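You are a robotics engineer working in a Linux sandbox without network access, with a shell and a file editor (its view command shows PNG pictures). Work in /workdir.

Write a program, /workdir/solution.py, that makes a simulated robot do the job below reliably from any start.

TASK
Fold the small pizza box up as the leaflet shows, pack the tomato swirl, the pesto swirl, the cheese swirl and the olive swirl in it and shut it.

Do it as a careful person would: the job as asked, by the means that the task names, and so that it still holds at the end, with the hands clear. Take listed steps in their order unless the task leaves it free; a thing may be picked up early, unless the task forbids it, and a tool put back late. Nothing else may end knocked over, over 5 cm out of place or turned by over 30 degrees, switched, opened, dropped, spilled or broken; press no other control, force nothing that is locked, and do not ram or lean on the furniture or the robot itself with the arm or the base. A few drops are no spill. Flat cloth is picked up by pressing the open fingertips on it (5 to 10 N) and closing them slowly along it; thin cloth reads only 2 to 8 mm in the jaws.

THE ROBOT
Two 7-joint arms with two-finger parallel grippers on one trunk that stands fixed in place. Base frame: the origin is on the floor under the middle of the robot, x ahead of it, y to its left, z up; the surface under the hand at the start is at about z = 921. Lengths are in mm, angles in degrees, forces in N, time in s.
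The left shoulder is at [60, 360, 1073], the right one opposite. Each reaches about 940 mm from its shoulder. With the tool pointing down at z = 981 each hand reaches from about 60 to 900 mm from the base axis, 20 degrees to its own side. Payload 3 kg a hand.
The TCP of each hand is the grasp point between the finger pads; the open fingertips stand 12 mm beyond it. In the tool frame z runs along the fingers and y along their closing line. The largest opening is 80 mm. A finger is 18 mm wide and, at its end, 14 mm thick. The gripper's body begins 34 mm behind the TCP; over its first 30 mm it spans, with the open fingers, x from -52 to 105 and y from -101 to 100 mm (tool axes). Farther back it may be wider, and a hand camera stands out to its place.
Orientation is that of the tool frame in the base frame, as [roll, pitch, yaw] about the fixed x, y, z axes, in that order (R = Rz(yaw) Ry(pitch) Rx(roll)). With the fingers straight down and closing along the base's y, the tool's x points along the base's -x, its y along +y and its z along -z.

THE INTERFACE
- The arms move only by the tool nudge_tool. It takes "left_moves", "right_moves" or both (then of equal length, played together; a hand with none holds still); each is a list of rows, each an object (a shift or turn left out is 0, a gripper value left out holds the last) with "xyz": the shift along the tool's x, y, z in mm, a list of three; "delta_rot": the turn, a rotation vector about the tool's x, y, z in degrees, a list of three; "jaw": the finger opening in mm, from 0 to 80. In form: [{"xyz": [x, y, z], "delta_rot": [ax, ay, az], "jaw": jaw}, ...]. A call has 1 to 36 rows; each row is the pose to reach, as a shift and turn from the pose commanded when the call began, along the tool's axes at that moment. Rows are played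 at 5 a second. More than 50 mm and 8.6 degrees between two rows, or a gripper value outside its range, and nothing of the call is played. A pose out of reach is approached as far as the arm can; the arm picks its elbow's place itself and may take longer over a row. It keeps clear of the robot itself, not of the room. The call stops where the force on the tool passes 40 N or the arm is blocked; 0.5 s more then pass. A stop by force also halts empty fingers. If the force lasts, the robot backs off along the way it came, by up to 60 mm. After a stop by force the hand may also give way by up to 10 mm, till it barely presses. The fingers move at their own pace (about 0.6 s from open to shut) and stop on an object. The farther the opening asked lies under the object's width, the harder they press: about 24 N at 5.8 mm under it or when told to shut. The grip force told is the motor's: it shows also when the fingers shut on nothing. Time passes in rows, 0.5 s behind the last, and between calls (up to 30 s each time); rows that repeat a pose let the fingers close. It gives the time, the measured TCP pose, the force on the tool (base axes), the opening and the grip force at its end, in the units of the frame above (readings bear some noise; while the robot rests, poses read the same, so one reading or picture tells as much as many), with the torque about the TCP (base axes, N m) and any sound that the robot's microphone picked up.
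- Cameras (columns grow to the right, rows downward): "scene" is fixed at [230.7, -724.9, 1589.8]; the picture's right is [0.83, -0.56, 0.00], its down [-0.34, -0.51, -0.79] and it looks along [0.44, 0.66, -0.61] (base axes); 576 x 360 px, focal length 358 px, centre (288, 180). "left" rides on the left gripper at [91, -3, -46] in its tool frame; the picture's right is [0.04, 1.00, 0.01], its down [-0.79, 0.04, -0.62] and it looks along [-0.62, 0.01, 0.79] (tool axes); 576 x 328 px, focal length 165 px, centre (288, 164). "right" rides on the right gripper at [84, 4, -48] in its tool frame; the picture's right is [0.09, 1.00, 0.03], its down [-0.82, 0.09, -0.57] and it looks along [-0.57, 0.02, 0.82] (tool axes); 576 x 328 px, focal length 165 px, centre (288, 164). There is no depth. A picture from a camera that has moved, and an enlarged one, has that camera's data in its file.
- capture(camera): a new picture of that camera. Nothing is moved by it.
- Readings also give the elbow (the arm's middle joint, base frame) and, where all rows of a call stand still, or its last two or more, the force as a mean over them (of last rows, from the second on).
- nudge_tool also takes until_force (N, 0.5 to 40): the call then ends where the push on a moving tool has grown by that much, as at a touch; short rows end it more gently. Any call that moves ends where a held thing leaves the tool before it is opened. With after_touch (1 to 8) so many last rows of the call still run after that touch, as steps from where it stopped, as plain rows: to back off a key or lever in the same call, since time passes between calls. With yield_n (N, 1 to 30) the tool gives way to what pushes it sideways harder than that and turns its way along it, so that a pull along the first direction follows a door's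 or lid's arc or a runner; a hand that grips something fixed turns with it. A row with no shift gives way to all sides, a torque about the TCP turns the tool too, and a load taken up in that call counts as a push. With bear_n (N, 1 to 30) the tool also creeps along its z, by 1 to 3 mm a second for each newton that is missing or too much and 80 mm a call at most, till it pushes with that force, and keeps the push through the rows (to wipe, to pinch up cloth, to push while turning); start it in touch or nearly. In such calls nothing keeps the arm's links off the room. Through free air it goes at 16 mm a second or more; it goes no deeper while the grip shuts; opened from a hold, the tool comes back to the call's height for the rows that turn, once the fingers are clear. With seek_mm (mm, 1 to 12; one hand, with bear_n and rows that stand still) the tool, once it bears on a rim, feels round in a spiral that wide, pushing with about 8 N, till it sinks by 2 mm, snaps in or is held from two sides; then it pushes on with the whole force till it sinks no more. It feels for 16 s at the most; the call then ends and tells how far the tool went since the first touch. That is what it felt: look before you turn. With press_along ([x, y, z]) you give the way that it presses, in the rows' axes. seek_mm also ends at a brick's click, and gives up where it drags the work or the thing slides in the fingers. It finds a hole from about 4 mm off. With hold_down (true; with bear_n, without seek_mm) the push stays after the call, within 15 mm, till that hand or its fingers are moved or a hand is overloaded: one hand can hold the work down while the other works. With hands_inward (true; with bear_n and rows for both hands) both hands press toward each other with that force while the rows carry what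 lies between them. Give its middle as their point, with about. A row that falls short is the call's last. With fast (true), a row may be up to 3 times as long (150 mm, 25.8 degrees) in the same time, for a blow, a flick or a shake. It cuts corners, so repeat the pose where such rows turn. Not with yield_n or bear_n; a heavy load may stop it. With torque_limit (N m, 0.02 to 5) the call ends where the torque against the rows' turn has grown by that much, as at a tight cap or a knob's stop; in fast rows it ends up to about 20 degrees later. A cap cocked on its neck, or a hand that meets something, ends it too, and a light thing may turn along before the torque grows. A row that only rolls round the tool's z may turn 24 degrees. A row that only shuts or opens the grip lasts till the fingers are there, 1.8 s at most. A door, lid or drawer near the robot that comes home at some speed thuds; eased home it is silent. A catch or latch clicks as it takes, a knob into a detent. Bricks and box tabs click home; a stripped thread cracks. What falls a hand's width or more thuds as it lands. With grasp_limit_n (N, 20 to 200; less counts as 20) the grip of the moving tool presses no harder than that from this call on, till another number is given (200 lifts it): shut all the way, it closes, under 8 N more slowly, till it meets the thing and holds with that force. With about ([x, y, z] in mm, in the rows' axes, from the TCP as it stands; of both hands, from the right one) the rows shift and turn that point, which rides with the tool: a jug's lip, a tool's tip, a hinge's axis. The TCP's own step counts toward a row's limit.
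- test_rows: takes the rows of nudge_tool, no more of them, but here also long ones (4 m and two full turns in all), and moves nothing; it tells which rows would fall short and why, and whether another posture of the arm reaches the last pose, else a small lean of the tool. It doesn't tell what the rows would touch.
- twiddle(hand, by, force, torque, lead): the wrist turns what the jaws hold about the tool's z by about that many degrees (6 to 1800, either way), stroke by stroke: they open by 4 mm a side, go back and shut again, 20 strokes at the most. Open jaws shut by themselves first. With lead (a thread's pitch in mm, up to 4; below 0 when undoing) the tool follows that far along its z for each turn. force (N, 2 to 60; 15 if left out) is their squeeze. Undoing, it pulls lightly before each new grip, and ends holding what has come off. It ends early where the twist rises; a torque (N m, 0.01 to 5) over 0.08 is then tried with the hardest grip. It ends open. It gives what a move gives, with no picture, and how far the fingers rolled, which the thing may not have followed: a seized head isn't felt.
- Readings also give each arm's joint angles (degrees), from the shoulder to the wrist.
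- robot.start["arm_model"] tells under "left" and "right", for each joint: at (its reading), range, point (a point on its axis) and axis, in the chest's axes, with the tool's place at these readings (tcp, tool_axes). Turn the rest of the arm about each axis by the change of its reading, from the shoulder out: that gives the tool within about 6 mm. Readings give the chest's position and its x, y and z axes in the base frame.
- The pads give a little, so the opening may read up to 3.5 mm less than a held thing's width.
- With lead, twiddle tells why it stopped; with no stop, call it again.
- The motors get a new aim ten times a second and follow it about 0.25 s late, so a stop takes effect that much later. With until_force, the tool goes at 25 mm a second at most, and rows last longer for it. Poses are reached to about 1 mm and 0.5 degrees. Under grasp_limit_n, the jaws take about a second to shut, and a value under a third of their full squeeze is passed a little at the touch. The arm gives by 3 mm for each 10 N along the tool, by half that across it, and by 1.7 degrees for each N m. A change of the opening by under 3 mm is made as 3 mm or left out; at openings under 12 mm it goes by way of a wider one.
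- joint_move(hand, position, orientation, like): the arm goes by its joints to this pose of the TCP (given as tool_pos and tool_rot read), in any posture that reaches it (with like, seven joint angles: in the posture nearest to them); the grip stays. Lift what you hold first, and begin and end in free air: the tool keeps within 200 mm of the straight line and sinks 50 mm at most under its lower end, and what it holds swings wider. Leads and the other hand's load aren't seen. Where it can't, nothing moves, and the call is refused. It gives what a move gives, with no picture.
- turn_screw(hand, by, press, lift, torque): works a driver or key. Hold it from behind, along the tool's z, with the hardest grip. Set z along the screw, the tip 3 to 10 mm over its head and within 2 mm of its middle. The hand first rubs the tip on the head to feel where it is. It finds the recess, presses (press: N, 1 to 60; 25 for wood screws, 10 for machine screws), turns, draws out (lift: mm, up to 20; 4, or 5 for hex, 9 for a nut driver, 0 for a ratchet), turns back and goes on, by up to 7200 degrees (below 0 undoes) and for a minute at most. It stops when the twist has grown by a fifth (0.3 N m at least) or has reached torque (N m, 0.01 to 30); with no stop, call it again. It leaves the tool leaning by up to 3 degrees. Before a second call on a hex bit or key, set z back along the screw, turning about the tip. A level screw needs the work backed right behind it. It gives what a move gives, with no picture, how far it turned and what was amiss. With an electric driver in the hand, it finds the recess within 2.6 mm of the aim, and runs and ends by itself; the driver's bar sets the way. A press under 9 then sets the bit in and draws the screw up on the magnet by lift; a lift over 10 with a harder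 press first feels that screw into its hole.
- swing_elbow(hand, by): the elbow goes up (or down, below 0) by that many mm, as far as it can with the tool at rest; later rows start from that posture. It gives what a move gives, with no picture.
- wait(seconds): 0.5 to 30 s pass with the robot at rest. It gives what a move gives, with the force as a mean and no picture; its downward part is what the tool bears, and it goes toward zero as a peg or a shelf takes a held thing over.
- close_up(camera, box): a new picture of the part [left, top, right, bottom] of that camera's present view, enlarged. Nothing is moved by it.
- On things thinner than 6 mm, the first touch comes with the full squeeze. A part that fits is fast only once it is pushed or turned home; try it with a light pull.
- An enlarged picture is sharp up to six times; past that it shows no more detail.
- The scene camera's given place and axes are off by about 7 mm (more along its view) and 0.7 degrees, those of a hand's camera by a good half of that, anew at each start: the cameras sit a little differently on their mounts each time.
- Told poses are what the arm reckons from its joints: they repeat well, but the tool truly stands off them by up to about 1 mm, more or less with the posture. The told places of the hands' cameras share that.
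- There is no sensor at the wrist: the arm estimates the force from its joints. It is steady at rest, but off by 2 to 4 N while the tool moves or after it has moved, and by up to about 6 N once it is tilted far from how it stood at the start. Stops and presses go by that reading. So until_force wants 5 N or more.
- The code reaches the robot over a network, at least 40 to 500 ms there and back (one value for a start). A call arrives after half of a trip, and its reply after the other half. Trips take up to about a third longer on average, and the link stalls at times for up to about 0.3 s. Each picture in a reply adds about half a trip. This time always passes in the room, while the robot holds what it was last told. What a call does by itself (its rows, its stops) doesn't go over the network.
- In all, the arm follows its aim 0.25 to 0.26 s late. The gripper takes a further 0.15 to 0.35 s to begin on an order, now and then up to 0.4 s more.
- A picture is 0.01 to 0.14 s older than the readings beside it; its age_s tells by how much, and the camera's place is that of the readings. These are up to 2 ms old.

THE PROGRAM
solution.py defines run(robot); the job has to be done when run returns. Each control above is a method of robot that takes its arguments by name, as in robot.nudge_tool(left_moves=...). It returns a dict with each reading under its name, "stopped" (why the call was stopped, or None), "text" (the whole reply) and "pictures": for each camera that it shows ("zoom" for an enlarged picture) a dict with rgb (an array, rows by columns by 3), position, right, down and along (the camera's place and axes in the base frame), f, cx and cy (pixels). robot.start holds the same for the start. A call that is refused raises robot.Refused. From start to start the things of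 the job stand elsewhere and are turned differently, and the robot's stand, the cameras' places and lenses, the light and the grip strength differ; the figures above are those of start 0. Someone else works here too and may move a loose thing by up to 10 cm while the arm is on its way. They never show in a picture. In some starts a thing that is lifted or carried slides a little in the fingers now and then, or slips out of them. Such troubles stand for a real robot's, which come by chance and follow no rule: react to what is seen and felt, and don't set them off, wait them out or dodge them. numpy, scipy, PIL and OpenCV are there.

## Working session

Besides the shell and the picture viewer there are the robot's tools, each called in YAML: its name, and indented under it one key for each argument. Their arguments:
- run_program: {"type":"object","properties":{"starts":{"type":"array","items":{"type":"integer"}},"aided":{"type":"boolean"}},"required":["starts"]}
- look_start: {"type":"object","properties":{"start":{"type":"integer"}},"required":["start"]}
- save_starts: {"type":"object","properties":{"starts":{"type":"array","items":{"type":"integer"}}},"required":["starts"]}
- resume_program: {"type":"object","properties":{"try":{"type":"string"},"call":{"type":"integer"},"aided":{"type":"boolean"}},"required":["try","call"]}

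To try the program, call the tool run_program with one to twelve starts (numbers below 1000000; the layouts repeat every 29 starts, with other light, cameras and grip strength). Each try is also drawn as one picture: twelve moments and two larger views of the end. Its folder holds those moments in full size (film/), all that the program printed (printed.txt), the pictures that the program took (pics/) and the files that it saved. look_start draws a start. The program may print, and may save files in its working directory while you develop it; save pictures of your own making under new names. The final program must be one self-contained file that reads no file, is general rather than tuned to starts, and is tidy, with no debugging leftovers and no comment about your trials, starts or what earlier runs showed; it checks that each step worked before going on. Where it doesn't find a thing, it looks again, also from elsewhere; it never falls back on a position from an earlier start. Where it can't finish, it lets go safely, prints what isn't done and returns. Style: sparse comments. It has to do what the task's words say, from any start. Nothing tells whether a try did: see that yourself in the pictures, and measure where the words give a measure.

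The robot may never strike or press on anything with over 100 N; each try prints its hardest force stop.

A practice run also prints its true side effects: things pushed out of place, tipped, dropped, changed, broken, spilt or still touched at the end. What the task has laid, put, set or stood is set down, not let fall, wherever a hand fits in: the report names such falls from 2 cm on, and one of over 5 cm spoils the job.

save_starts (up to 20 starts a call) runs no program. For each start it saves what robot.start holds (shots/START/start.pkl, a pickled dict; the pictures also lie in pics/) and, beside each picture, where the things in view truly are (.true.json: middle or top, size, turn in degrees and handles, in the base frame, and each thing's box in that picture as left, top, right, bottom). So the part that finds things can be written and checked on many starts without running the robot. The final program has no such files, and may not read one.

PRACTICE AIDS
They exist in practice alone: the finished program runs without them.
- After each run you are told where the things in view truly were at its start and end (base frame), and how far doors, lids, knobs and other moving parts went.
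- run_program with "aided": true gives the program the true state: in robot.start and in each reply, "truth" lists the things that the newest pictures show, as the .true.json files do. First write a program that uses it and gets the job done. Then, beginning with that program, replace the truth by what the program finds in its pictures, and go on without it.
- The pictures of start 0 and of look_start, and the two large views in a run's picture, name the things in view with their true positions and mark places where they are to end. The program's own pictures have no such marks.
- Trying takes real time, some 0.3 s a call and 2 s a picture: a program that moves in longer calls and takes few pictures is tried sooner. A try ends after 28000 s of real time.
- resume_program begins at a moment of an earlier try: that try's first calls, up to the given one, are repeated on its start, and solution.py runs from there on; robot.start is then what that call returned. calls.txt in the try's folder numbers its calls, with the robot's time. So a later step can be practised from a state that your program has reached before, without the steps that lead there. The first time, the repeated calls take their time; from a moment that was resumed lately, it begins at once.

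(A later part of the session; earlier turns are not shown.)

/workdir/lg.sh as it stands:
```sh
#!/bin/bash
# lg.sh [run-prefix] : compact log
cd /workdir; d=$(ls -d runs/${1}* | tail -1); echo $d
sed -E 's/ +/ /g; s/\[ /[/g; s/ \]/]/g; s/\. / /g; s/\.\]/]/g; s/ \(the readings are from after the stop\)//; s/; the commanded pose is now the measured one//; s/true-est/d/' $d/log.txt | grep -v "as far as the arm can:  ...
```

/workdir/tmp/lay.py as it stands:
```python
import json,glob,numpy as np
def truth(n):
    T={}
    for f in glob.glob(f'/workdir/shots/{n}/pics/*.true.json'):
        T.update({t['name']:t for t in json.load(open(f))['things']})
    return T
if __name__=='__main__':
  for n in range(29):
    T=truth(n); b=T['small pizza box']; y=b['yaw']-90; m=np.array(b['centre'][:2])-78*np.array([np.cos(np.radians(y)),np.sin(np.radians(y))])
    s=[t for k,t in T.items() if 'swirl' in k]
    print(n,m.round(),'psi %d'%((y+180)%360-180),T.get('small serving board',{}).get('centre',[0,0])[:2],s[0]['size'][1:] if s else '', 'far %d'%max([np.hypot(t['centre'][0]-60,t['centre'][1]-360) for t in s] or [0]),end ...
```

```bash
cd /workdir && cat tmp/f2.py; cat src/clash.py; cat src/room.py
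```

```text
import pickle,sys,time; sys.path.insert(0,'/workdir/tmp')
from lay import truth
for f in ['core','vision','room','hands','job','clash']: exec(open(f'/workdir/src/{f}.py').read())
np.set_printoptions(precision=0,suppress=True,linewidth=200)
class Fake:
    fake=1
    def __init__(self):
        self.start=pickle.load(open('/workdir/shots/26/start.pkl','rb')); self.r=dict(self.start); self.t=0
        self.P={s:(vec(*self.r[s+'_tool_pos']),Rot.from_euler('xyz',self.r[s+'_tool_rot'],degrees=True).as_matrix()) for s in SIDES}
    def swing_elbow(self,**k): return self.r
    def wait(self,seconds): self.t+=seconds; return self.r
    def nudge_tool(self,**k):
        for s in SIDES:
            self.r[s+'_opening']=3
            if s+'_moves' in k:
                m=k[s+'_moves']; p,R=self.P[s]; n=len(m)
                WORST['near']=min(WORST.get('near',999),*[distance(p+R@r['xyz'],SHOULDER[s]) for r in m])
                self.P[s]=(p+R@m[-1]['xyz'],R@Rot.from_rotvec(m[-1]['delta_rot'],degrees=True).as_matrix())
                self.r[s+'_tool_pos']=self.P[s][0]; self.r[s+'_tool_rot']=Rot.from_matrix(self.P[s][1]).as_euler('xyz',degrees=True)
        self.t+=n*.2+.8; self.r['text']=''
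        return self.r
Hands.note=lambda *a,**k:None
LOG=[]
def fake_attempt(self,move,*args,expect=None):
    WORST.clear(); t=self.robot.t; move(*args); self.angles.update(expect or {}); self.travel(self.viewpoints())
    LOG.append((move.__name__+' '+(list(expect)[0] if expect else ''),dict(WORST),self.robot.t-t))
    if move.__name__=='roll_front': self.rig.clicks=2
Job.attempt=fake_attempt; Job.look=lambda self:None; Job.is_shut=lambda self:True
def whole(room,verbose=0):
    j=Job(Fake()); j.room=room; j.kept=[.6]; g=room.stage('tray'); j.box=Frame((*g.o[:2],921),g.yaw); j.focus=-20; j.travel(j.viewpoints()); LOG.clear()
    j.fold_sides(); j.fold_ears(); j.fold_front(); j.fold_lid(); j.shut()
    for n,w,t in LOG:
        bad=[k+' %.0f'%abs(w[k]) *1 if k in('reach','j7') else k+' %.0f'%w[k] for k,lim in dict(hand=8,arm=30,reach=-705,j7=-158,near=252).items() if w[k]<lim or verbose]
        if bad: print('   ',n,*bad,'t %.0f'%t if verbose else '')
def room_of(n):
    T=truth(n); st=pickle.load(open(f'/workdir/shots/{n}/start.pkl','rb')); z=T['small pizza box']['foot_top_z'][0]
    E=find_table_edge([View(st['pictures']['scene'],z)],z); S=np.array([t['centre'] for k,t in T.items() if 'swirl' in k])
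    tw=T.get('pop-up socket tower',{}).get('centre') or E.world((420,E.local(S.mean(0))[1]-730,0))
    b=T['small pizza box']
    return Room(E,np.array([vec(*tw[:2])+42*vec(cos(a),sin(a)) for a in range(0,360,30)]),S.mean(0)),Frame(b['centre'],wrap(b['yaw']-90))

BOXES = [((-9, -14, -6), (9, 14, 12)), ((-11, -26, -34), (11, 26, -6)), ((-23, -100, -60), (23, 100, -34)), ((-31, -102, -104), (31, 102, -60)),
         ((-57, -25, -92), (-22, 25, -48)), ((22, -12, -95), (92, 12, -60)), ((85, -24, -85), (108, 24, -44)), ((-47, -47, -200), (47, 47, -104))]
def _pts():
    out = []
    for lo, hi in BOXES:
        ax = [np.linspace(a, b, int((b - a) / 12) + 2) for a, b in zip(lo, hi)]
        G = np.stack(np.meshgrid(*ax), -1).reshape(-1, 3)
        out.append(G[((G == lo) | (G == hi)).sum(1) >= 2])
    return np.vstack(out)
HPTS = _pts()
def hand_gap(a, b):
    best = 1e9
    for (p, R), (q, Q) in ((a[:2], b[:2]), (b[:2], a[:2])):
        P = (HPTS @ R.T + p - q) @ Q
        for lo, hi in BOXES:
            d = np.maximum(np.array(lo) - P, P - np.array(hi))
            best = min(best, (np.linalg.norm(np.maximum(d, 0), axis=1) + np.minimum(d.max(1), 0)).min())
    return best
def arm_pts(s, p, R):
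    S = vec(60, 360 * SIGN[s], 1073); z = R[:, 2]; top = p - 207 * z
    t = S - top; t = unit(t - z * (t @ z)); w = top + 88 * t
    d = norm(w - S); e = unit(w - S); a = (326.6**2 - 392.8**2 + d * d) / (2 * d); up = unit(Z - e * e[2])
    el = S + e * a + up * np.sqrt(max(0, 326.6**2 - a * a))
    lat = np.cross(t, z) * SIGN[s]; f = unit(el - w)
    sp = [(w + f * r + lat * l, k) for r, l, k in ((0, 78, 52), (50, 75, 48), (100, 65, 45), (150, 45, 48), (200, 15, 58), (260, 0, 58), (320, 0, 62), (390, 0, 75), (0, 0, 50))]
    sp += [((w + top) / 2 - 25 * z, 52), (top - 35 * z, 48), (top + 20 * z, 46), (p - 130 * z, 48)]
    return np.array([c for c, k in sp]), np.array([k for c, k in sp]), d
def arm_gap(a, b):
    (A, ra, d), (B, rb, e) = arm_pts('left', *a[:2]), arm_pts('right', *b[:2])
    best = (np.linalg.norm(A[:, None] - B[None], axis=2) - ra[:, None] - rb[None]).min()
    for C, r, (p, R) in ((A, ra, b[:2]), (B, rb, a[:2])):
        P = (C - p) @ R
        for lo, hi in BOXES:
            best = min(best, (np.linalg.norm(np.maximum(np.maximum(np.array(lo) - P, P - np.array(hi)), 0), axis=1) - r).min())
    return best, max(d, e)
WORST = {}; DETAIL = int(__import__('os').environ.get('DETAIL', 0))
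_go = Rig.go
def _checked(self, ways, mm=45, deg=8, **o):
    W = {s: self.dense(s, ways[s], mm, deg) if s in ways else [self.cmd[s]] for s in SIDES}
    n = max(len(w) for w in W.values()); G = []
    for i in range(0, n):
        a, b = (W[s][min(i, len(W[s]) - 1)] for s in SIDES)
        j7 = max(abs(self.wound(s, *x[:2])[0] - heading(x[0] - SHOULDER[s]) + 45 * SIGN[s]) for s, x in zip(SIDES, (a, b)))
        G.append((hand_gap(a, b) if norm(a[0] - b[0]) < 330 else 99, *arm_gap(a, b), j7, min((HPTS[HPTS[:, 2] < -30] @ x[1][2]).min() + x[0][2] for x in (a, b)), min(x[0][2] + 12 * x[1][2, 2] - np.abs(x[1][2, :2]) @ (9, 13.5 + (x[2] or 0 if len(x) > 2 else 0) / 2) for x in (a, b))))
    G = np.array(G)
    if DETAIL and G[:, 1].min() < DETAIL:
        i = G[:, 1].argmin(); a, b = (W[s][min(i, len(W[s]) - 1)] for s in SIDES)
        (A, ra, d), (B, rb, e) = arm_pts('left', *a[:2]), arm_pts('right', *b[:2]); D = np.linalg.norm(A[:, None] - B[None], axis=2) - ra[:, None] - rb[None]
        import inspect
        print('      ', [f.function for f in inspect.stack()[1:5]], list(ways), i, n, 'gap %.0f spheres %.0f' % (G[i, 1], D.min()), [int(x) for x in np.unravel_index(D.argmin(), D.shape)], a[0], b[0])
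    for k, v in dict(hand=G[:, 0].min(), arm=G[:, 1].min(), reach=-G[:, 2].max(), j7=-G[:, 3].max(), low=G[:, 4].min(), tip=G[:, 5].min()).items(): WORST[k] = min(WORST.get(k, 1e9), v)
    if not getattr(self.robot, 'fake', 0) and (G[:, 0].min() < 5 or G[:, 1].min() < 20 or G[:, 3].max() > 160): print('   !! hand %.0f arm %.0f j7 %.0f t %s' % (G[:, 0].min(), G[:, 1].min(), G[:, 3].max(), self.last.get('time_s')))
    return _go(self, ways, mm, deg, **o)
Rig.go = _checked


def mirrored(*points):
    return np.array([(u, v * k) for u, v in points for k in (1, -1)], float)


RIM = mirrored((201, 0), (199, 81), (148, 130), (75, 137), (0, 137), (-75, 137), (-146, 130),
               (-200, 124), (-250, 124), (-292, 124), (-357, 66), (-357, 0))
LID_RIM = mirrored((93, 0), *[(u, 88) for u in range(-320, 100, 59)])
WING_RIM = np.vstack([LID_RIM, mirrored((-196, 124), (-252, 130), (-292, 124), (-357, 66), (-365, 0))])
PRESS_SPOTS = mirrored((174, 50), (116, 112), (60, 112), (0, 112), (-60, 112), (-116, 112),
                       (-215, 103), (-272, 103), (-336, 40))

# For each stage: the box's turn, its rim, what must lie on the table, and where each wrist has to go.
STAGES = {
    'tray': (-36, RIM, mirrored((0, 160), (-92, 87)),
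             [(135, 125), (110, 80), (0, 60)], [(255, -14), (0, -160), (-135, -125), (135, -125)]),
    'wings': (-45, WING_RIM, [(-378, -19), (-252, -145)], [(-390, 0), (-252, 150), (-50, 88)],
              [(-252, -150), (115, -87)]),
    'pack': (-45, LID_RIM, mirrored((-140, 87)), mirrored((33, 33), (-33, 33)), [(0, -100)]),
    'lid': (-45, LID_RIM, [(-232, -87)], [(-470, 12), (-390, 0), (-5, 30)], [(237, 0), (110, -87), (0, -87), (-115, -87)])}


def placed(places, points):
    """Points of the box's frame for each of many places (x, y, yaw)."""
    (u, v), (x, y, yaw) = np.transpose(points), places.T[:, :, None]
    return np.stack([x + u * cos(yaw) - v * sin(yaw), y + u * sin(yaw) + v * cos(yaw)], -1)


def distance(P, p):
    return np.linalg.norm(P[..., :2] - p[:2], axis=-1)


def short(of, values):
    return np.maximum(0, of - values).max(-1)


class Room:
    """Where on the table the box and the hands can go."""

    def __init__(self, edge, posts, board):
        self.edge, self.posts, self.board = edge, cKDTree(np.vstack([posts, (0, -2000)])), board

    def depth(self, P):
        return (P[..., :2] - self.edge.o[:2]) @ self.edge.R[:2, 0]

    def clearance(self, P):
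        return np.min([distance(P, self.board) - 145, self.posts.query(P)[0] - 20, (580 - self.depth(P)) / 2,
                       P[..., 0] - 20, *[distance(P, SHOULDER[s]) - 95 for s in SIDES]], axis=0)

    def ease(self, s, P):
        """By how much a hand there is within its reach and clear of what stands about."""
        d = distance(P, SHOULDER[s])
        return np.min([760 - d, d - 255, self.posts.query(P)[0] - 135, 520 - self.depth(P)], axis=0)

    def stage(self, name, near=None):
        yaw, rim, borne, *wrists = STAGES[name]
        places = grid(np.arange(340, 720, 10), np.arange(-380, 80, 10), np.arange(-9, 10, 3) + yaw)
        gaps = self.clearance(placed(places, rim))
        cost = short(30, gaps) + 6 * short(0, gaps) + 3 * short(20, self.depth(placed(places, borne)))
        for s, points in zip(SIDES, wrists):
            ease = self.ease(s, placed(places, points))
            cost += 3 * short(10, ease) + .1 * short(50, ease)
        cost += np.abs(places[:, 2] - yaw) + .03 * distance(places, vec(520, -90))
        if near:
            cost += .3 * distance(places, near.o) + 1.1 * np.abs(places[:, 2] - near.yaw)
        x, y, yaw = places[cost.argmin()]
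        return Frame((x, y, 0), yaw)

    def route(self, start, goal):
        """Places (x, y, yaw) through which the flat blank can slide."""
        shape = (31, 37, 36)
        places = grid(260 + 20 * np.arange(31), 20 * np.arange(37) - 520, goal.yaw + 10 * np.arange(36))
        middles = places[:, :2].copy()
        places[:, :2] = placed(places, [(78, 0)])[:, 0]
        rim = placed(places, RIM)
        cost = (1 + short(35, self.clearance(rim)) ** 1.5 / 20 + short(0, self.depth(rim)) / 150
                + short(90, self.depth(middles)[:, None]) / 3
                + sum(short(60, self.ease(s, rim).max(1, keepdims=True) - 60) for s in SIDES) / 30)
        cells = np.indices(shape).reshape(3, -1)
        a, b, weights = [], [], []
        for step in grid(*[(-1, 0, 1)] * 3).astype(int)[14:]:
            to = cells + step[:, None]
            ok = ((to[:2] >= 0) & (to[:2] < np.array(shape)[:2, None])).all(0)
            a.append(np.flatnonzero(ok))
            b.append(np.ravel_multi_index(to[:, ok], shape, mode='wrap'))
            weights.append((cost[a[-1]] + cost[b[-1]]) * norm(step * (1, 1, 1.7)))
        graph = coo_matrix((np.concatenate(weights), (np.concatenate(a), np.concatenate(b))), (len(cost),) * 2)
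        first, last = ((distance(middles, f.world((-78, 0, 0))) + 9 * np.abs(wrap(places[:, 2] - f.yaw))).argmin()
                       for f in (start, goal))
        onward = dijkstra(graph, directed=False, indices=last, return_predecessors=True)[1]
        nodes = [first]
        while nodes[-1] != last:
            nodes.append(onward[nodes[-1]])
        way = np.vstack([(*start.o[:2], start.yaw), places[nodes[1:-1]], (*goal.o[:2], goal.yaw)])
        way[:, 2] = np.unwrap(way[:, 2], period=360)
        way[1:-1] = gaussian_filter1d(way, .8, axis=0, mode='nearest')[1:-1]
        return way

    def stroke(self, way):
        """The two spots to press on that carry the blank farthest along a route, and how far."""
        P = placed(way[:9], PRESS_SPOTS)
        left, right = ((self.ease(s, P) > 0) & (self.depth(P) > 25) for s in SIDES)
        apart = P[:, :, None] - P[:, None]
        span = np.linalg.norm(apart[0], axis=-1)
        good = left[:, :, None] & right[:, None] & (apart[..., 1] > 170) & (span > 200)
        count = np.cumprod(good, axis=0).sum(0)
        pair = np.unravel_index((count + np.minimum(span, 340) / 130 * (count > 1)).argmax(), span.shape)
        return PRESS_SPOTS[list(pair)], count[pair]
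```

resume_program:
  try: "093_start2951"
  call: 80
  aided: true

```text
start 2951: the program ran to its end; ended at 313 s after 67 calls; force stops 0; side effects: none; picture: runs/095_start2951/film.png
truly, at the start (base frame, mm): small pizza box middle [649.0, -150.0, 917.0], turned 137.0 degrees; tomato swirl middle [658.0, 110.0, 938.0], turned -72.0 degrees; small pizza box inside top [648.0, -151.0, 918.0], turned 137.0 degrees; pesto swirl middle [669.0, 178.0, 938.0], turned -42.0 degrees; cheese swirl middle [577.0, 215.0, 938.0], turned -45.0 degrees; olive swirl middle [566.0, 137.0, 938.0], turned 67.0 degrees; small pizza box right back ear middle [487.0, -160.0, 917.0], turned to 0.0 degrees (shut 90.0, open 0.0); small pizza box right side middle [566.0, -74.0, 917.0], turned to 0.0 degrees (shut 90.0, open 0.0); small serving board middle [623.0, 147.0, 921.0], turned -102.0 degrees; small pizza box back wall middle [569.0, -236.0, 917.0], turned to -0.0 degrees (shut 90.0, open 0.0); small pizza box right lid wing middle [416.0, -251.0, 917.0], turned to 0.0 degrees (shut 90.0, open 0.0); small pizza box right front ear middle [646.0, 12.0, 917.0], turned to -0.0 degrees (shut 90.0, open 0.0); small pizza box lid middle [493.0, -318.0, 917.0], turned to 0.0 degrees (shut 90.0, open 0.0); small pizza box front wall middle [728.0, -64.0, 917.0], turned to -0.0 degrees (shut 90.0, open 0.0); small pizza box left back ear middle [651.0, -312.0, 917.0], turned to 0.0 degrees (shut 90.0, open 0.0); small pizza box left side middle [731.0, -226.0, 917.0], turned to 0.0 degrees (shut 90.0, open 0.0)
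truly, at the end (base frame, mm): small pizza box middle [439.0, -94.0, 917.0], turned 53.0 degrees; tomato swirl middle [658.0, 110.0, 938.0], turned -72.0 degrees; small pizza box inside top [437.0, -93.0, 918.0], turned 53.0 degrees; pesto swirl middle [669.0, 178.0, 938.0], turned -42.0 degrees; cheese swirl middle [577.0, 215.0, 938.0], turned -45.0 degrees; olive swirl middle [566.0, 137.0, 938.0], turned 67.0 degrees; small pizza box left side middle [385.0, -167.0, 942.0], turned to 81.1 degrees (shut 90.0, open 0.0); small pizza box right side middle [493.0, -21.0, 942.0], turned to 80.0 degrees (shut 90.0, open 0.0); small pizza box left back ear middle [291.0, -98.0, 942.0], turned to -1.4 degrees (shut 90.0, open 0.0); small pizza box right back ear middle [399.0, 49.0, 942.0], turned to -1.4 degrees (shut 90.0, open 0.0); small pizza box left front ear middle [479.0, -237.0, 942.0], turned to -0.7 degrees (shut 90.0, open 0.0); small pizza box right front ear middle [587.0, -90.0, 942.0], turned to -0.9 degrees (shut 90.0, open 0.0); small pizza box back wall middle [344.0, -24.0, 917.0], turned to 1.7 degrees (shut 90.0, open 0.0); small pizza box front wall middle [533.0, -164.0, 917.0], turned to 0.1 degrees (shut 90.0, open 0.0); small pizza box wall top middle [556.0, -181.0, 917.0], turned to -0.0 degrees (shut 90.0, open 0.0); small pizza box right lid wing middle [312.0, 126.0, 919.0], turned to 1.4 degrees (shut 90.0, open 0.0)
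truly, parts that move: small pizza box right back ear turns from 90 (shut) to 0 (open) degrees: 0 at the start, -6.4 to 0.4 on the way, -1.4 at the end; small pizza box right side turns from 90 (shut) to 0 (open) degrees: 0 at the start, 0 to 137.7 on the way, 80 at the end; small pizza box back wall turns from 90 (shut) to 0 (open) degrees: -0 at the start, -0 to 18.6 on the way, 1.7 at the end; small pizza box right lid wing turns from 90 (shut) to 0 (open) degrees: 0 at the start, 0 to 1.4 on the way, 1.4 at the end; small pizza box right front ear turns from 90 (shut) to 0 (open) degrees: -0 at the start, -6.4 to 0.1 on the way, -0.9 at the end; small pizza box lid turns from 90 (shut) to 0 (open) degrees: 0 at the start, 0 to 0 on the way, -0 at the end; small pizza box front wall turns from 90 (shut) to 0 (open) degrees: -0 at the start, -0 to 3 on the way, 0.1 at the end; small pizza box left back ear turns from 90 (shut) to 0 (open) degrees: 0 at the start, -10.1 to 0.2 on the way, -1.4 at the end
fold_sides 80 164; The box is folded, packed and shut.
```

```bash
cd /workdir && ./lg.sh 095 200
```

```text
runs/095_start2951
80 164 ==== fold_sides
80 164 >> tilt right 0 86 51 0
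85 177 bite | l [-0.3 110.8 15.3] F [1 8 -0] j51.8 | r [14.7 -96.5 5.6] F [-4 -7 24] j0.0
88 184 top | l [-0.4 99 74.4] F [3 9 2] j51.8 | r [14.7 -96.5 5.6] F [-4 -6 23] j0.0 | d [-0.5 -5.3 -0.1] -0.4 tilt 18 front 3 back 4 ls 6 rs 18
95 195 SEEN 0.86 [435.9 -93.3 915.1] -35.5 d [-0.5 -1.1 -0.1] -0.5
95 195 >> tilt left 0 86 51 4 left side
100 209 bite | l [-14 100.1 5.2] F [-2 3 17] j0.0 | r [0 -107.8 18.3] F [-2 -10 1] j52.2
103 218 top | l [-13.4 99.4 5.5] F [-1 1 17] j0.0 | d [1 31.9 0.9] -0.1 tilt 49 back 19 ls 49 rs 13
110 229 SEEN 0.85 [436.6 -92.2 915.1] -35.3 d [-0.1 -0.9 -0.1] -0.6 *ls 19/20 *rs 6/7
110 229 >> tilt right 0 86 51 19 right side
115 244 bite | l [-0.3 102 30.7] F [-0 -1 -2] j50.0 | r [15.5 -96.8 5.6] F [-1 -3 21] j0.0
118 252 top | r [15.6 -96.5 5.8] F [-0 -2 21] j0.0 | d [-0.1 -28.3 0.9] -0.4 tilt 48 front 2 back 14 ls 33 rs 48
125 264 SEEN 0.86 [437.5 -93.5 915.1] -36.3 d [-0.3 -0.8 -0.1] -0.6 *ls 25/26 *rs 19/19
125 264 >> fold_over left 42 25 142 left side
131 282 over 142.0 | l [-14.8 64.4 29.2] F [0 4 4] j0.0 | r [15.4 -39.6 4.3] F [-4 -6 20] j0.0
136 288 SEEN 0.85 [437.1 -93.5 915.1] -36.3 d [0 -0.6 -0.1] -0.6 *ls 77/80
136 288 >> fold_over right 42 19 142 right side
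142 306 over 142.0 | l [-13.8 40.9 3.8] F [-2 2 18] j0.0 | r [14.2 -63.6 27.7] F [-1 -7 6] j0.0
147 313 SEEN 0.86 [438.5 -93.3 915.1] -36.1 d [0.3 -0.1 -0.1] -0.5 *rs 84/81
 PRINT The box is folded, packed and shut.
```

```bash
cd /workdir && ./lg.sh 093_start2948 330 | awk '/>> push_ear right -1/{f=1} f' | head -9; ./lg.sh 093_start2949 330 | awk '/>> push_ear right -1/{f=1} f' | head -6; ./lg.sh 093_start2955 250; ./lg.sh 093_start2935 260 | head -30
```

```text
167 366 >> push_ear right -1 0 166 right back ear
169 elbow right [-6 -99 50 174 59 97 38] [-6 -99 50 174 59 97 38] [-252.0, -265.0, 1077.0]
170 ! None right hand out of reach, approached as far as the arm can: row 1 (row 1: joint 2, 4 at its end (1 is at the shoulder); short by 11.0 mm and 0.0 degrees)
 PRINT A move failed: the left hand fell short of its pose
171 374 failed | l [54.9 86.4 65.1] F [2 -1 0] j47.9 | r [-143.7 -146.1 76.1] F [-1 -2 1] j53.9 | d [1.2 0.4 -0.6] 0.1 ls 79 lfe 88 lbe 99 rs 80 rfe 82
174 elbow right [1 -49 20 153 22 69 -44] [25 -46 1 154 5 66 -29] [-94.8, -430.1, 1352.0]
176 383 SEEN 0.88 [425.1 -148.6 929.6] -37.6 d [1.2 0.6 -0.6] 0.1 lbe 104/99 *rbe -0/-1
176 383 >> push_ear right -1 -0 166 right back ear
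178 elbow right [-5 -99 50 174 59 96 38] [-5 -99 50 174 59 96 38] [-253.0, -267.9, 1078.0]
161 362 >> push_ear right -1 0 164 right back ear
162 ! None right hand out of reach, approached as far as the arm can: row 23 (row 23: joint 2, 4 at its end (1 is at the shoulder); short by 6.0 mm and 0.0 degrees)
163 elbow right [-5 -99 47 174 55 97 41] [-5 -99 46 174 55 97 41] [-253.9, -270.9, 1082.0]
164 ! None right hand out of reach, approached as far as the arm can: row 1 (row 1: joint 2, 4 at its end (1 is at the shoulder); short by 8.0 mm and 0.0 degrees)
 PRINT A move failed: the left hand fell short of its pose
165 370 failed | l [54.7 88 65] F [-2 0 -2] j41.9 | r [-144.6 -145.6 80.1] F [-1 1 -1] j54.1 | d [1.1 0.6 0.3] 0.3 ls 79 lfe 86 lbe 95 rs 81 rfe 83
runs/093_start2955
0 0 ==== lay_out
21 20 FAILED the box or the swirls are not to be seen
 PRINT Stopped: the box or the swirls are not to be seen Not done: laying out the blank, the sides, the ears, the front wall, the wings and flap, packing the swirls, shutting the lid.
runs/093_start2935
0 0 ==== lay_out
7 5 survey 0.8 [220 0 921] [579.9 242 946] 1.0 [0 -2000]
10 ! stopped in row 13 (right hand): the force on the tool changed by as much as was asked; the commanded pose now lies on the row's line, as far along as the tool got
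11 16 height [931.8]
14 21 SEEN 0.53 [548.7 -346.9 931.8] -125.9 d [-0.7 -7.5 0.2] -0.2
14 21 stroke [460 -60 0] -36.0 [-215 -103 174 50] [521.4 -222.7 -53.7] 16.0
14 21 >> slide
18 ! stopped in row 11 (right hand): the force on the tool passed its limit at 61 N
 PRINT A move failed: a hand was stopped
19 32 failed | l [-176.8 -158.3 3.9] F [-3 -2 6] j0.0 | r [153.3 102.8 4.3] F [7 -8 8] j0.0 | d [6.8 -7 0.2] 14.9
20 ! stopped in row 10 (right hand): the force on the tool passed its limit at 45 N
24 39 SEEN 0.55 [545 -352.7 931.8] -110.9 d [-2 -7.1 0.2] -0.1
24 39 stroke [460 -60 0] -36.0 [-215 -103 174 50] [516.6 -198.3 -48.5] 15.0
24 39 >> slide
28 ! stopped in row 3 (right hand): the force on the tool passed its limit at 47 N
 PRINT A move failed: a hand was stopped
29 48 failed | l [-210.6 -112.2 4.2] F [-2 -2 3] j0.0 | r [175.6 51.5 5.3] F [3 -3 2] j9.9 | d [1.9 -11.4 0.2] 1.9
33 54 SEEN 0.57 [535.6 -355.3 931.8] -110.0 d [-2 -6.9 0.2] -0.2
33 54 stroke [460 -60 0] -36.0 [-215 -103 174 50] [514.4 -176.3 -46.2] 14.0
33 54 >> slide
37 ! stopped in row 5 (right hand): the force on the tool passed its limit at 65 N
 PRINT A move failed: a hand was stopped
38 63 failed | l [-208.9 -131.4 4.1] F [-3 1 4] j0.0 | r [162.7 65.5 4.1] F [5 -8 6] j0.0 | d [-5.1 -13.2 0.2] 6.0
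39 ! stopped in row 10 (right hand): the force on the tool passed its limit at 41 N
43 70 SEEN 0.62 [528.8 -349.8 931.8] -104.4 d [-2.7 -4.6 0.2] 0.5
43 70 stroke [460 -60 0] -36.0 [-215 -103 174 50] [511.5 -178.3 -48.5] 14.0
43 70 >> slide
47 ! stopped in row 13 (right hand): the force on the tool passed its limit at 48 N
 PRINT A move failed: a hand was stopped
```

```bash
cd /workdir && for s in 2946 2945 2940; do ./lg.sh 093_start$s 250 | awk '/==== fold_front/{f=1} /==== fold_lid/{f=0} f' | grep -v elbow | head -24; done
```

```text
181 439 ==== fold_front
181 439 >> lift_front right front
187 452 bite | l [-58.7 87.3 32.9] F [-4 1 1] j2.7 | r [170.2 -14.7 10.6] F [5 -1 -0] j50.4
190 461 lifted | l [-57.6 86.5 32.6] F [-1 -0 0] j2.7 | r [69.6 -12.8 102.2] F [1 -0 -0] j50.0 | d [-1.9 -0.8 -0.4] -0.2 front 83 top 7 inner 6 back 2 ls 89 lfe 90 lbe 95 rs 79 rfe 88 rbe 96
196 471 SEEN 0.80 [462.2 -76.8 915.4] -40.6 d [0.5 0.4 -0.4] 0.6 *front 46/44 ls 74/80
196 471 >> roll_front right front
202 494 down | l [-83 0.9 47.5] F [1 1 12] j59.4 | r [78.1 -12.1 15.4] F [-3 0 2] j32.5 | d [-0.1 0.4 -0.4] 0.8 front 90 top 98 inner 52 ls 92 lfe 90 lbe 97 rs 90 rfe 90 rbe 99
204 496 shut | l [-82.6 0.6 47.6] F [1 1 11] j59.4 | r [87.1 -13.4 17] F [-3 -0 2] j9.2 | d [-1.4 -0.2 -0.4] 0.4 front 90 top 71 inner 109 tab 84.89 3.55
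207 ! None heard: click, click
 PRINT A move failed: the right hand fell short of its pose
208 504 failed | r [89.2 -12.4 12.9] F [3 -7 34] j10.7 | d [0 0.5 -0.4] -0.1 front 90 top 80 inner 101 ls 92 lfe 90 lbe 95 rs 90 rfe 90 rbe 96
 PRINT A move failed: the right hand fell short of its pose
213 515 SEEN 0.86 [462.8 -76.1 915.4] -41.6 d [-0.4 0.2 -0.4] 0.9 *front 90/90 *top 78/79 *inner 96/100 *ls 90/92 *lfe 88/90 *rs 93/90 *rfe 88/90
165 400 ==== fold_front
165 400 >> lift_front right front
171 414 bite | l [-59.3 86.6 33.3] F [-2 3 2] j2.7 | r [170.4 -15.7 8.9] F [5 -1 1] j50.7
174 423 lifted | l [-58 86.4 33.1] F [2 3 2] j2.7 | r [69.5 -14.3 101.7] F [1 -0 0] j50.1 | d [-0.9 -2.1 0.1] -0.8 front 83 top 7 inner 6 ls 88 lfe 89 lbe 100 rs 79 rfe 88 rbe 97
180 433 SEEN 0.82 [463.9 -66.1 931.9] -37.8 d [1.2 0.3 0.1] -0.1 *front 46/44
180 433 >> roll_front right front
186 456 down | l [-81.9 -1 46.2] F [2 0 11] j59.4 | r [78.3 -14 14.6] F [-1 -1 3] j32.1 | d [0.1 -1.3 0.1] -0.3 front 90 top 98 inner 52 ls 92 lfe 90 lbe 103 rs 92 rfe 90 rbe 101
188 458 shut | l [-81.8 -1.3 46.6] F [2 -1 13] j59.1 | r [87.3 -13.8 16] F [-2 -0 -1] j9.3 | d [-0.7 -1.1 0.1] -0.1 front 90 top 71 inner 109 tab 84.88 3.51
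190 ! stopped in row 20 (right hand): the force on the tool passed its limit at 44 N heard: click, click
191 ! stopped in row 11 (right hand): the force on the tool passed its limit at 44 N
 PRINT A move failed: a hand was stopped
192 468 failed | r [90 -12.5 14.7] F [-0 -0 3] j10.5 | d [0.7 -0.8 0.1] 0.0 front 90 top 81 inner 99 ls 90 lfe 90 lbe 100 rs 92 rfe 90 rbe 97
196 477 SEEN 0.87 [463 -66.8 931.9] -37.7 d [0.3 -0 0.1] -0.1 *front 88/90 *top 77/80 *inner 96/99 *ls 89/90 *lfe 88/90 *rs 90/92 *rfe 88/90
181 478 ==== fold_front
181 478 >> lift_front right front
187 494 bite | l [-59.6 87.2 33.9] F [-6 3 3] j2.7 | r [171.7 -15.4 9.8] F [7 -2 1] j50.6
190 503 lifted | l [-58.3 86.3 33.9] F [0 1 3] j2.7 | r [70.7 -13.9 102.6] F [3 0 1] j50.0 | d [-0.2 -1.5 -0.7] -0.4 front 83 top 6 inner 6 ls 89 lfe 89 lbe 98 rs 79 rfe 88 rbe 95
196 514 SEEN 0.84 [495.8 -23.4 919.7] -37.7 d [1.3 -0.3 -0.7] 0.2 *front 45/45
196 514 >> roll_front right front
202 539 down | l [-82.2 0.8 47.2] F [1 5 12] j59.4 | r [78.8 -13.1 14.4] F [-2 1 3] j31.9 | d [0.4 -0.2 -0.7] 0.6 front 90 top 71 inner 82 ls 92 lfe 90 lbe 100 rs 92 rfe 90 rbe 98
204 542 shut | l [-82 0.5 46.9] F [0 5 10] j59.2 | r [87.4 -13.8 14.8] F [-3 -1 -0] j9.2 | d [-0.8 -0.2 -0.7] 0.7 front 90 top 69 inner 111 tab 84.88 3.77
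 PRINT A move failed: the right hand fell short of its pose
207 550 failed | r [89.8 -13.7 13.3] F [1 -10 36] j10.7 | d [-0 0.7 -0.7] -0.0 front 90 top 70 inner 110 ls 92 lfe 90 lbe 98 rs 92 rfe 90 rbe 95
 PRINT A move failed: the right hand fell short of its pose
212 562 SEEN 0.90 [495.2 -21.6 919.7] -38.0 d [1.6 0.2 -0.7] 0.5 *front 50/52 *top 35/39 *inner 72/66 *ls 81/81 *lfe 88/86 *rs 84/81 *rfe 88/82
212 562 >> roll_front right front
217 583 down | l [-82.7 -1.3 46.3] F [0 5 9] j58.2 | r [78.8 -14.1 13.7] F [2 2 4] j32.1 | d [0.2 0.6 -0.7] 0.7 front 87 top 56 inner 96 ls 90 lfe 89 lbe 102 rs 92 rfe 90 rbe 99
219 585 shut | l [-82.8 -1.2 46.3] F [0 5 8] j58.6 | r [87.8 -14.7 14.9] F [1 0 1] j9.0 | d [-0.4 0.4 -0.7] 0.6 tilt 1 front 90 top 60 inner 119 tab 84.87 4.68
224 602 seat 2.5 | r [88.6 -12.6 9.7] F [-3 -6 32] j14.7 | d [2.4 2.4 -0.7] 0.4 front 89 top 71 inner 103 tab 79.25 3.92
226 ! None heard: click, click
228 617 seat 0.0 | r [88.4 -12.8 7.4] F [-4 -6 28] j14.9 | d [-0.2 2.1 -0.7] 0.4 front 90 top 90 inner 90 tab 84.76 1.24
234 628 SEEN 0.89 [495.5 -19.4 919.7] -38.0 d [0.8 0.2 -0.7] 0.3 *front 88/89 *top 80/89 *inner 96/90 *ls 88/89 *lfe 88/90 *rs 92/89 *rfe 88/90
```

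```bash
cd /workdir && for s in 2933 2947; do ./lg.sh 093_start$s 250 | awk '/==== fold_front/{f=1} /==== fold_lid/{f=0} f' | grep -E "shut|seat|heard|stopped" | head -24; done; ./lg.sh 093_start2947 280 | awk '/==== shut/{f=1} f' | grep -v elbow | head -24
```

```text
198 550 shut | l [-83 -0.1 45.7] F [2 -1 9] j58.2 | r [86.8 -14.4 14.6] F [-4 -0 0] j9.2 | d [-1.2 -0.8 -0.3] 0.3 front 90 top 69 inner 111 tab 84.86 3.72
203 567 seat 2.3 | r [88.3 -12.9 9.5] F [-4 -8 30] j15.8 | d [2.7 1.1 -0.3] 0.2 front 89 top 72 inner 100 tab 77.96 3.98
205 ! None heard: click, click
207 583 seat 0.2 | r [87.9 -12.9 7.6] F [-3 -8 26] j15.1 | d [0.1 1.1 -0.3] -0.0 front 90 top 90 inner 89 tab 83.68 1.27
254 624 shut | l [-83.7 -0.5 45] F [-1 -1 6] j58.4 | r [86.8 -14 16.3] F [-3 -0 2] j19.6 | d [3.1 -1 0.2] 0.3 front 89 top 84 inner 81 tab 71.18 4.10
256 ! None heard: click, click
259 640 seat 0.1 | r [89 -13.1 8.3] F [-3 -5 28] j14.8 | d [0.2 -0.3 0.2] 0.2 tilt 1 front 89 top 91 inner 88 tab 83.68 1.11
429 974 ==== shut
432 981 SEEN 0.97 [572.7 -112.8 925.8] -41.9 d [1 0.9 0.2] -0.0 top 29/91 rbe 101/96
432 981 >> carry left
443 1005 SEEN 0.95 [500.7 -210.1 925.8] -41.6 d [1.1 0.7 0.2] -0.4 top 30/91 rbe 101/96
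443 1005 >> swing_lid back
449 1027 lifted | r [-114.8 -86.9 32.4] F [-1 0 0] j2.8 | d [-117.4 -0 0.2] -0.2 tilt 1 front 89 top 91 inner 88 back 86 lid 10 flap 36 lw 96 rs 89 rbe 96 rw 96
456 1049 over | l [-75.3 10.6 88.3] F [-1 -1 1] j80.0 | r [61.7 -86.9 33.1] F [-1 1 0] j2.8 | d [19.8 0.2 0.2] -0.0 front 89 top 91 inner 88 back 32 lid 104 lbe 160 lw 105 rs 89 rbe 159 rw 106
459 1054 down | l [-58 10.3 62] F [-2 -2 5] j80.0 | d [21.7 0.7 0.2] -0.4 front 89 top 91 inner 88 back 37 lid 115 flap 69 lbe 168 lw 104 rbe 168 rw 105
462 1060 tucked | l [-58.4 10.3 63.5] F [-5 -1 5] j79.6 | r [78 -0.5 83.2] F [4 -0 -3] j40.0 | d [23.3 0.3 0.2] -0.4 front 89 top 91 inner 88 back 36 lid 114 flap 76 lbe 168 lw 104 rbe 167 rw 104
466 1069 press | l [-54.8 9.3 53] F [-4 -2 11] j79.2 | r [69.1 -0.5 57] F [0 1 1] j40.0 | d [30.2 -0.4 0.2] 0.3 front 89 top 91 inner 88 back 26 lid 126 flap 98 ls 89 lbe 171 lw 104 rw 104
471 1084 SEEN 0.98 [522.8 -232.1 925.8] -41.6 d [0.7 1.6 0.2] -0.4 top 30/91 inner 100/88 *back 27 *lid 81/81 *flap 71/69
473 1084 shut? [523 -231.7 -41.1 90.5] [77.4 77.1]
473 1084 >> swing_lid back
480 1109 over | l [-76.1 12.3 87.7] F [-1 -2 2] j80.0 | r [61.3 -86.5 33.1] F [-0 0 -0] j2.8 | d [1.3 0.3 0.2] 0.3 front 89 top 91 inner 88 back 31 lid 110 flap 69 lbe 165 lw 103 rs 89 rw 103
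483 1114 down | l [-58.7 12.3 62.4] F [-4 -1 8] j80.0 | d [8.5 0 0.2] 0.2 front 89 top 91 back 26 lid 126 flap 69 ls 89 lbe 171 lw 103 rbe 171 rw 103
486 1120 tucked | l [-58.6 12.2 62.4] F [-3 -1 8] j79.6 | r [76.3 0.8 84.8] F [0 -1 -0] j40.0 | d [8.6 0.1 0.2] 0.6 front 89 top 91 inner 88 back 26 lid 126 flap 69 lbe 171 lw 103 rbe 171 rw 103
490 1129 press | l [-53 12.2 59.2] F [-1 -1 23] j78.8 | r [69.3 0.3 57.6] F [-1 1 1] j39.6 | d [20.4 0.4 0.2] 0.6 front 89 top 91 inner 88 back 25 lid 126 flap 79 lbe 171 lw 103 rbe 171 rw 103
495 1143 SEEN 0.97 [539.6 -249 925.8] -41.5 d [1.1 1.4 0.2] -0.2 top 30/91 *back 28/26 *lid 81/82 *flap 70/69
497 1143 shut? [539.8 -249 -41.2 90.4] [76.6 75.7]
497 1143 >> swing_lid back
505 1168 over | l [-77 11.9 87.8] F [-1 -1 2] j80.0 | r [62 -87 33.3] F [-0 0 4] j2.8 | d [1.2 0 0.2] 0.1 front 89 top 91 inner 88 back 31 lid 111 flap 69 lbe 165 lw 103 rs 89 rw 102
508 1174 down | l [-59.4 12.5 61.9] F [-3 -0 6] j79.6 | d [9.1 0.4 0.2] 0.0 front 89 top 91 back 26 lid 126 flap 68 ls 89 lbe 171 lw 103 rbe 171 rw 102
511 1180 tucked | l [-59.4 12.3 61.9] F [-2 -1 5] j79.6 | r [76.8 -0.4 84.6] F [1 1 -1] j40.0 | d [9 0.4 0.2] -0.5 front 89 top 91 inner 88 back 26 lid 126 flap 68 lbe 171 lw 103 rbe 171 rw 102
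515 1189 press | l [-54.6 12 61.1] F [-6 -1 25] j78.4 | r [68.4 0 57.4] F [1 2 -0] j39.6 | d [14.9 0.3 0.2] 0.5 front 89 top 91 inner 88 back 26 lid 126 flap 71 lbe 171 lw 103 rbe 171 rw 103
```

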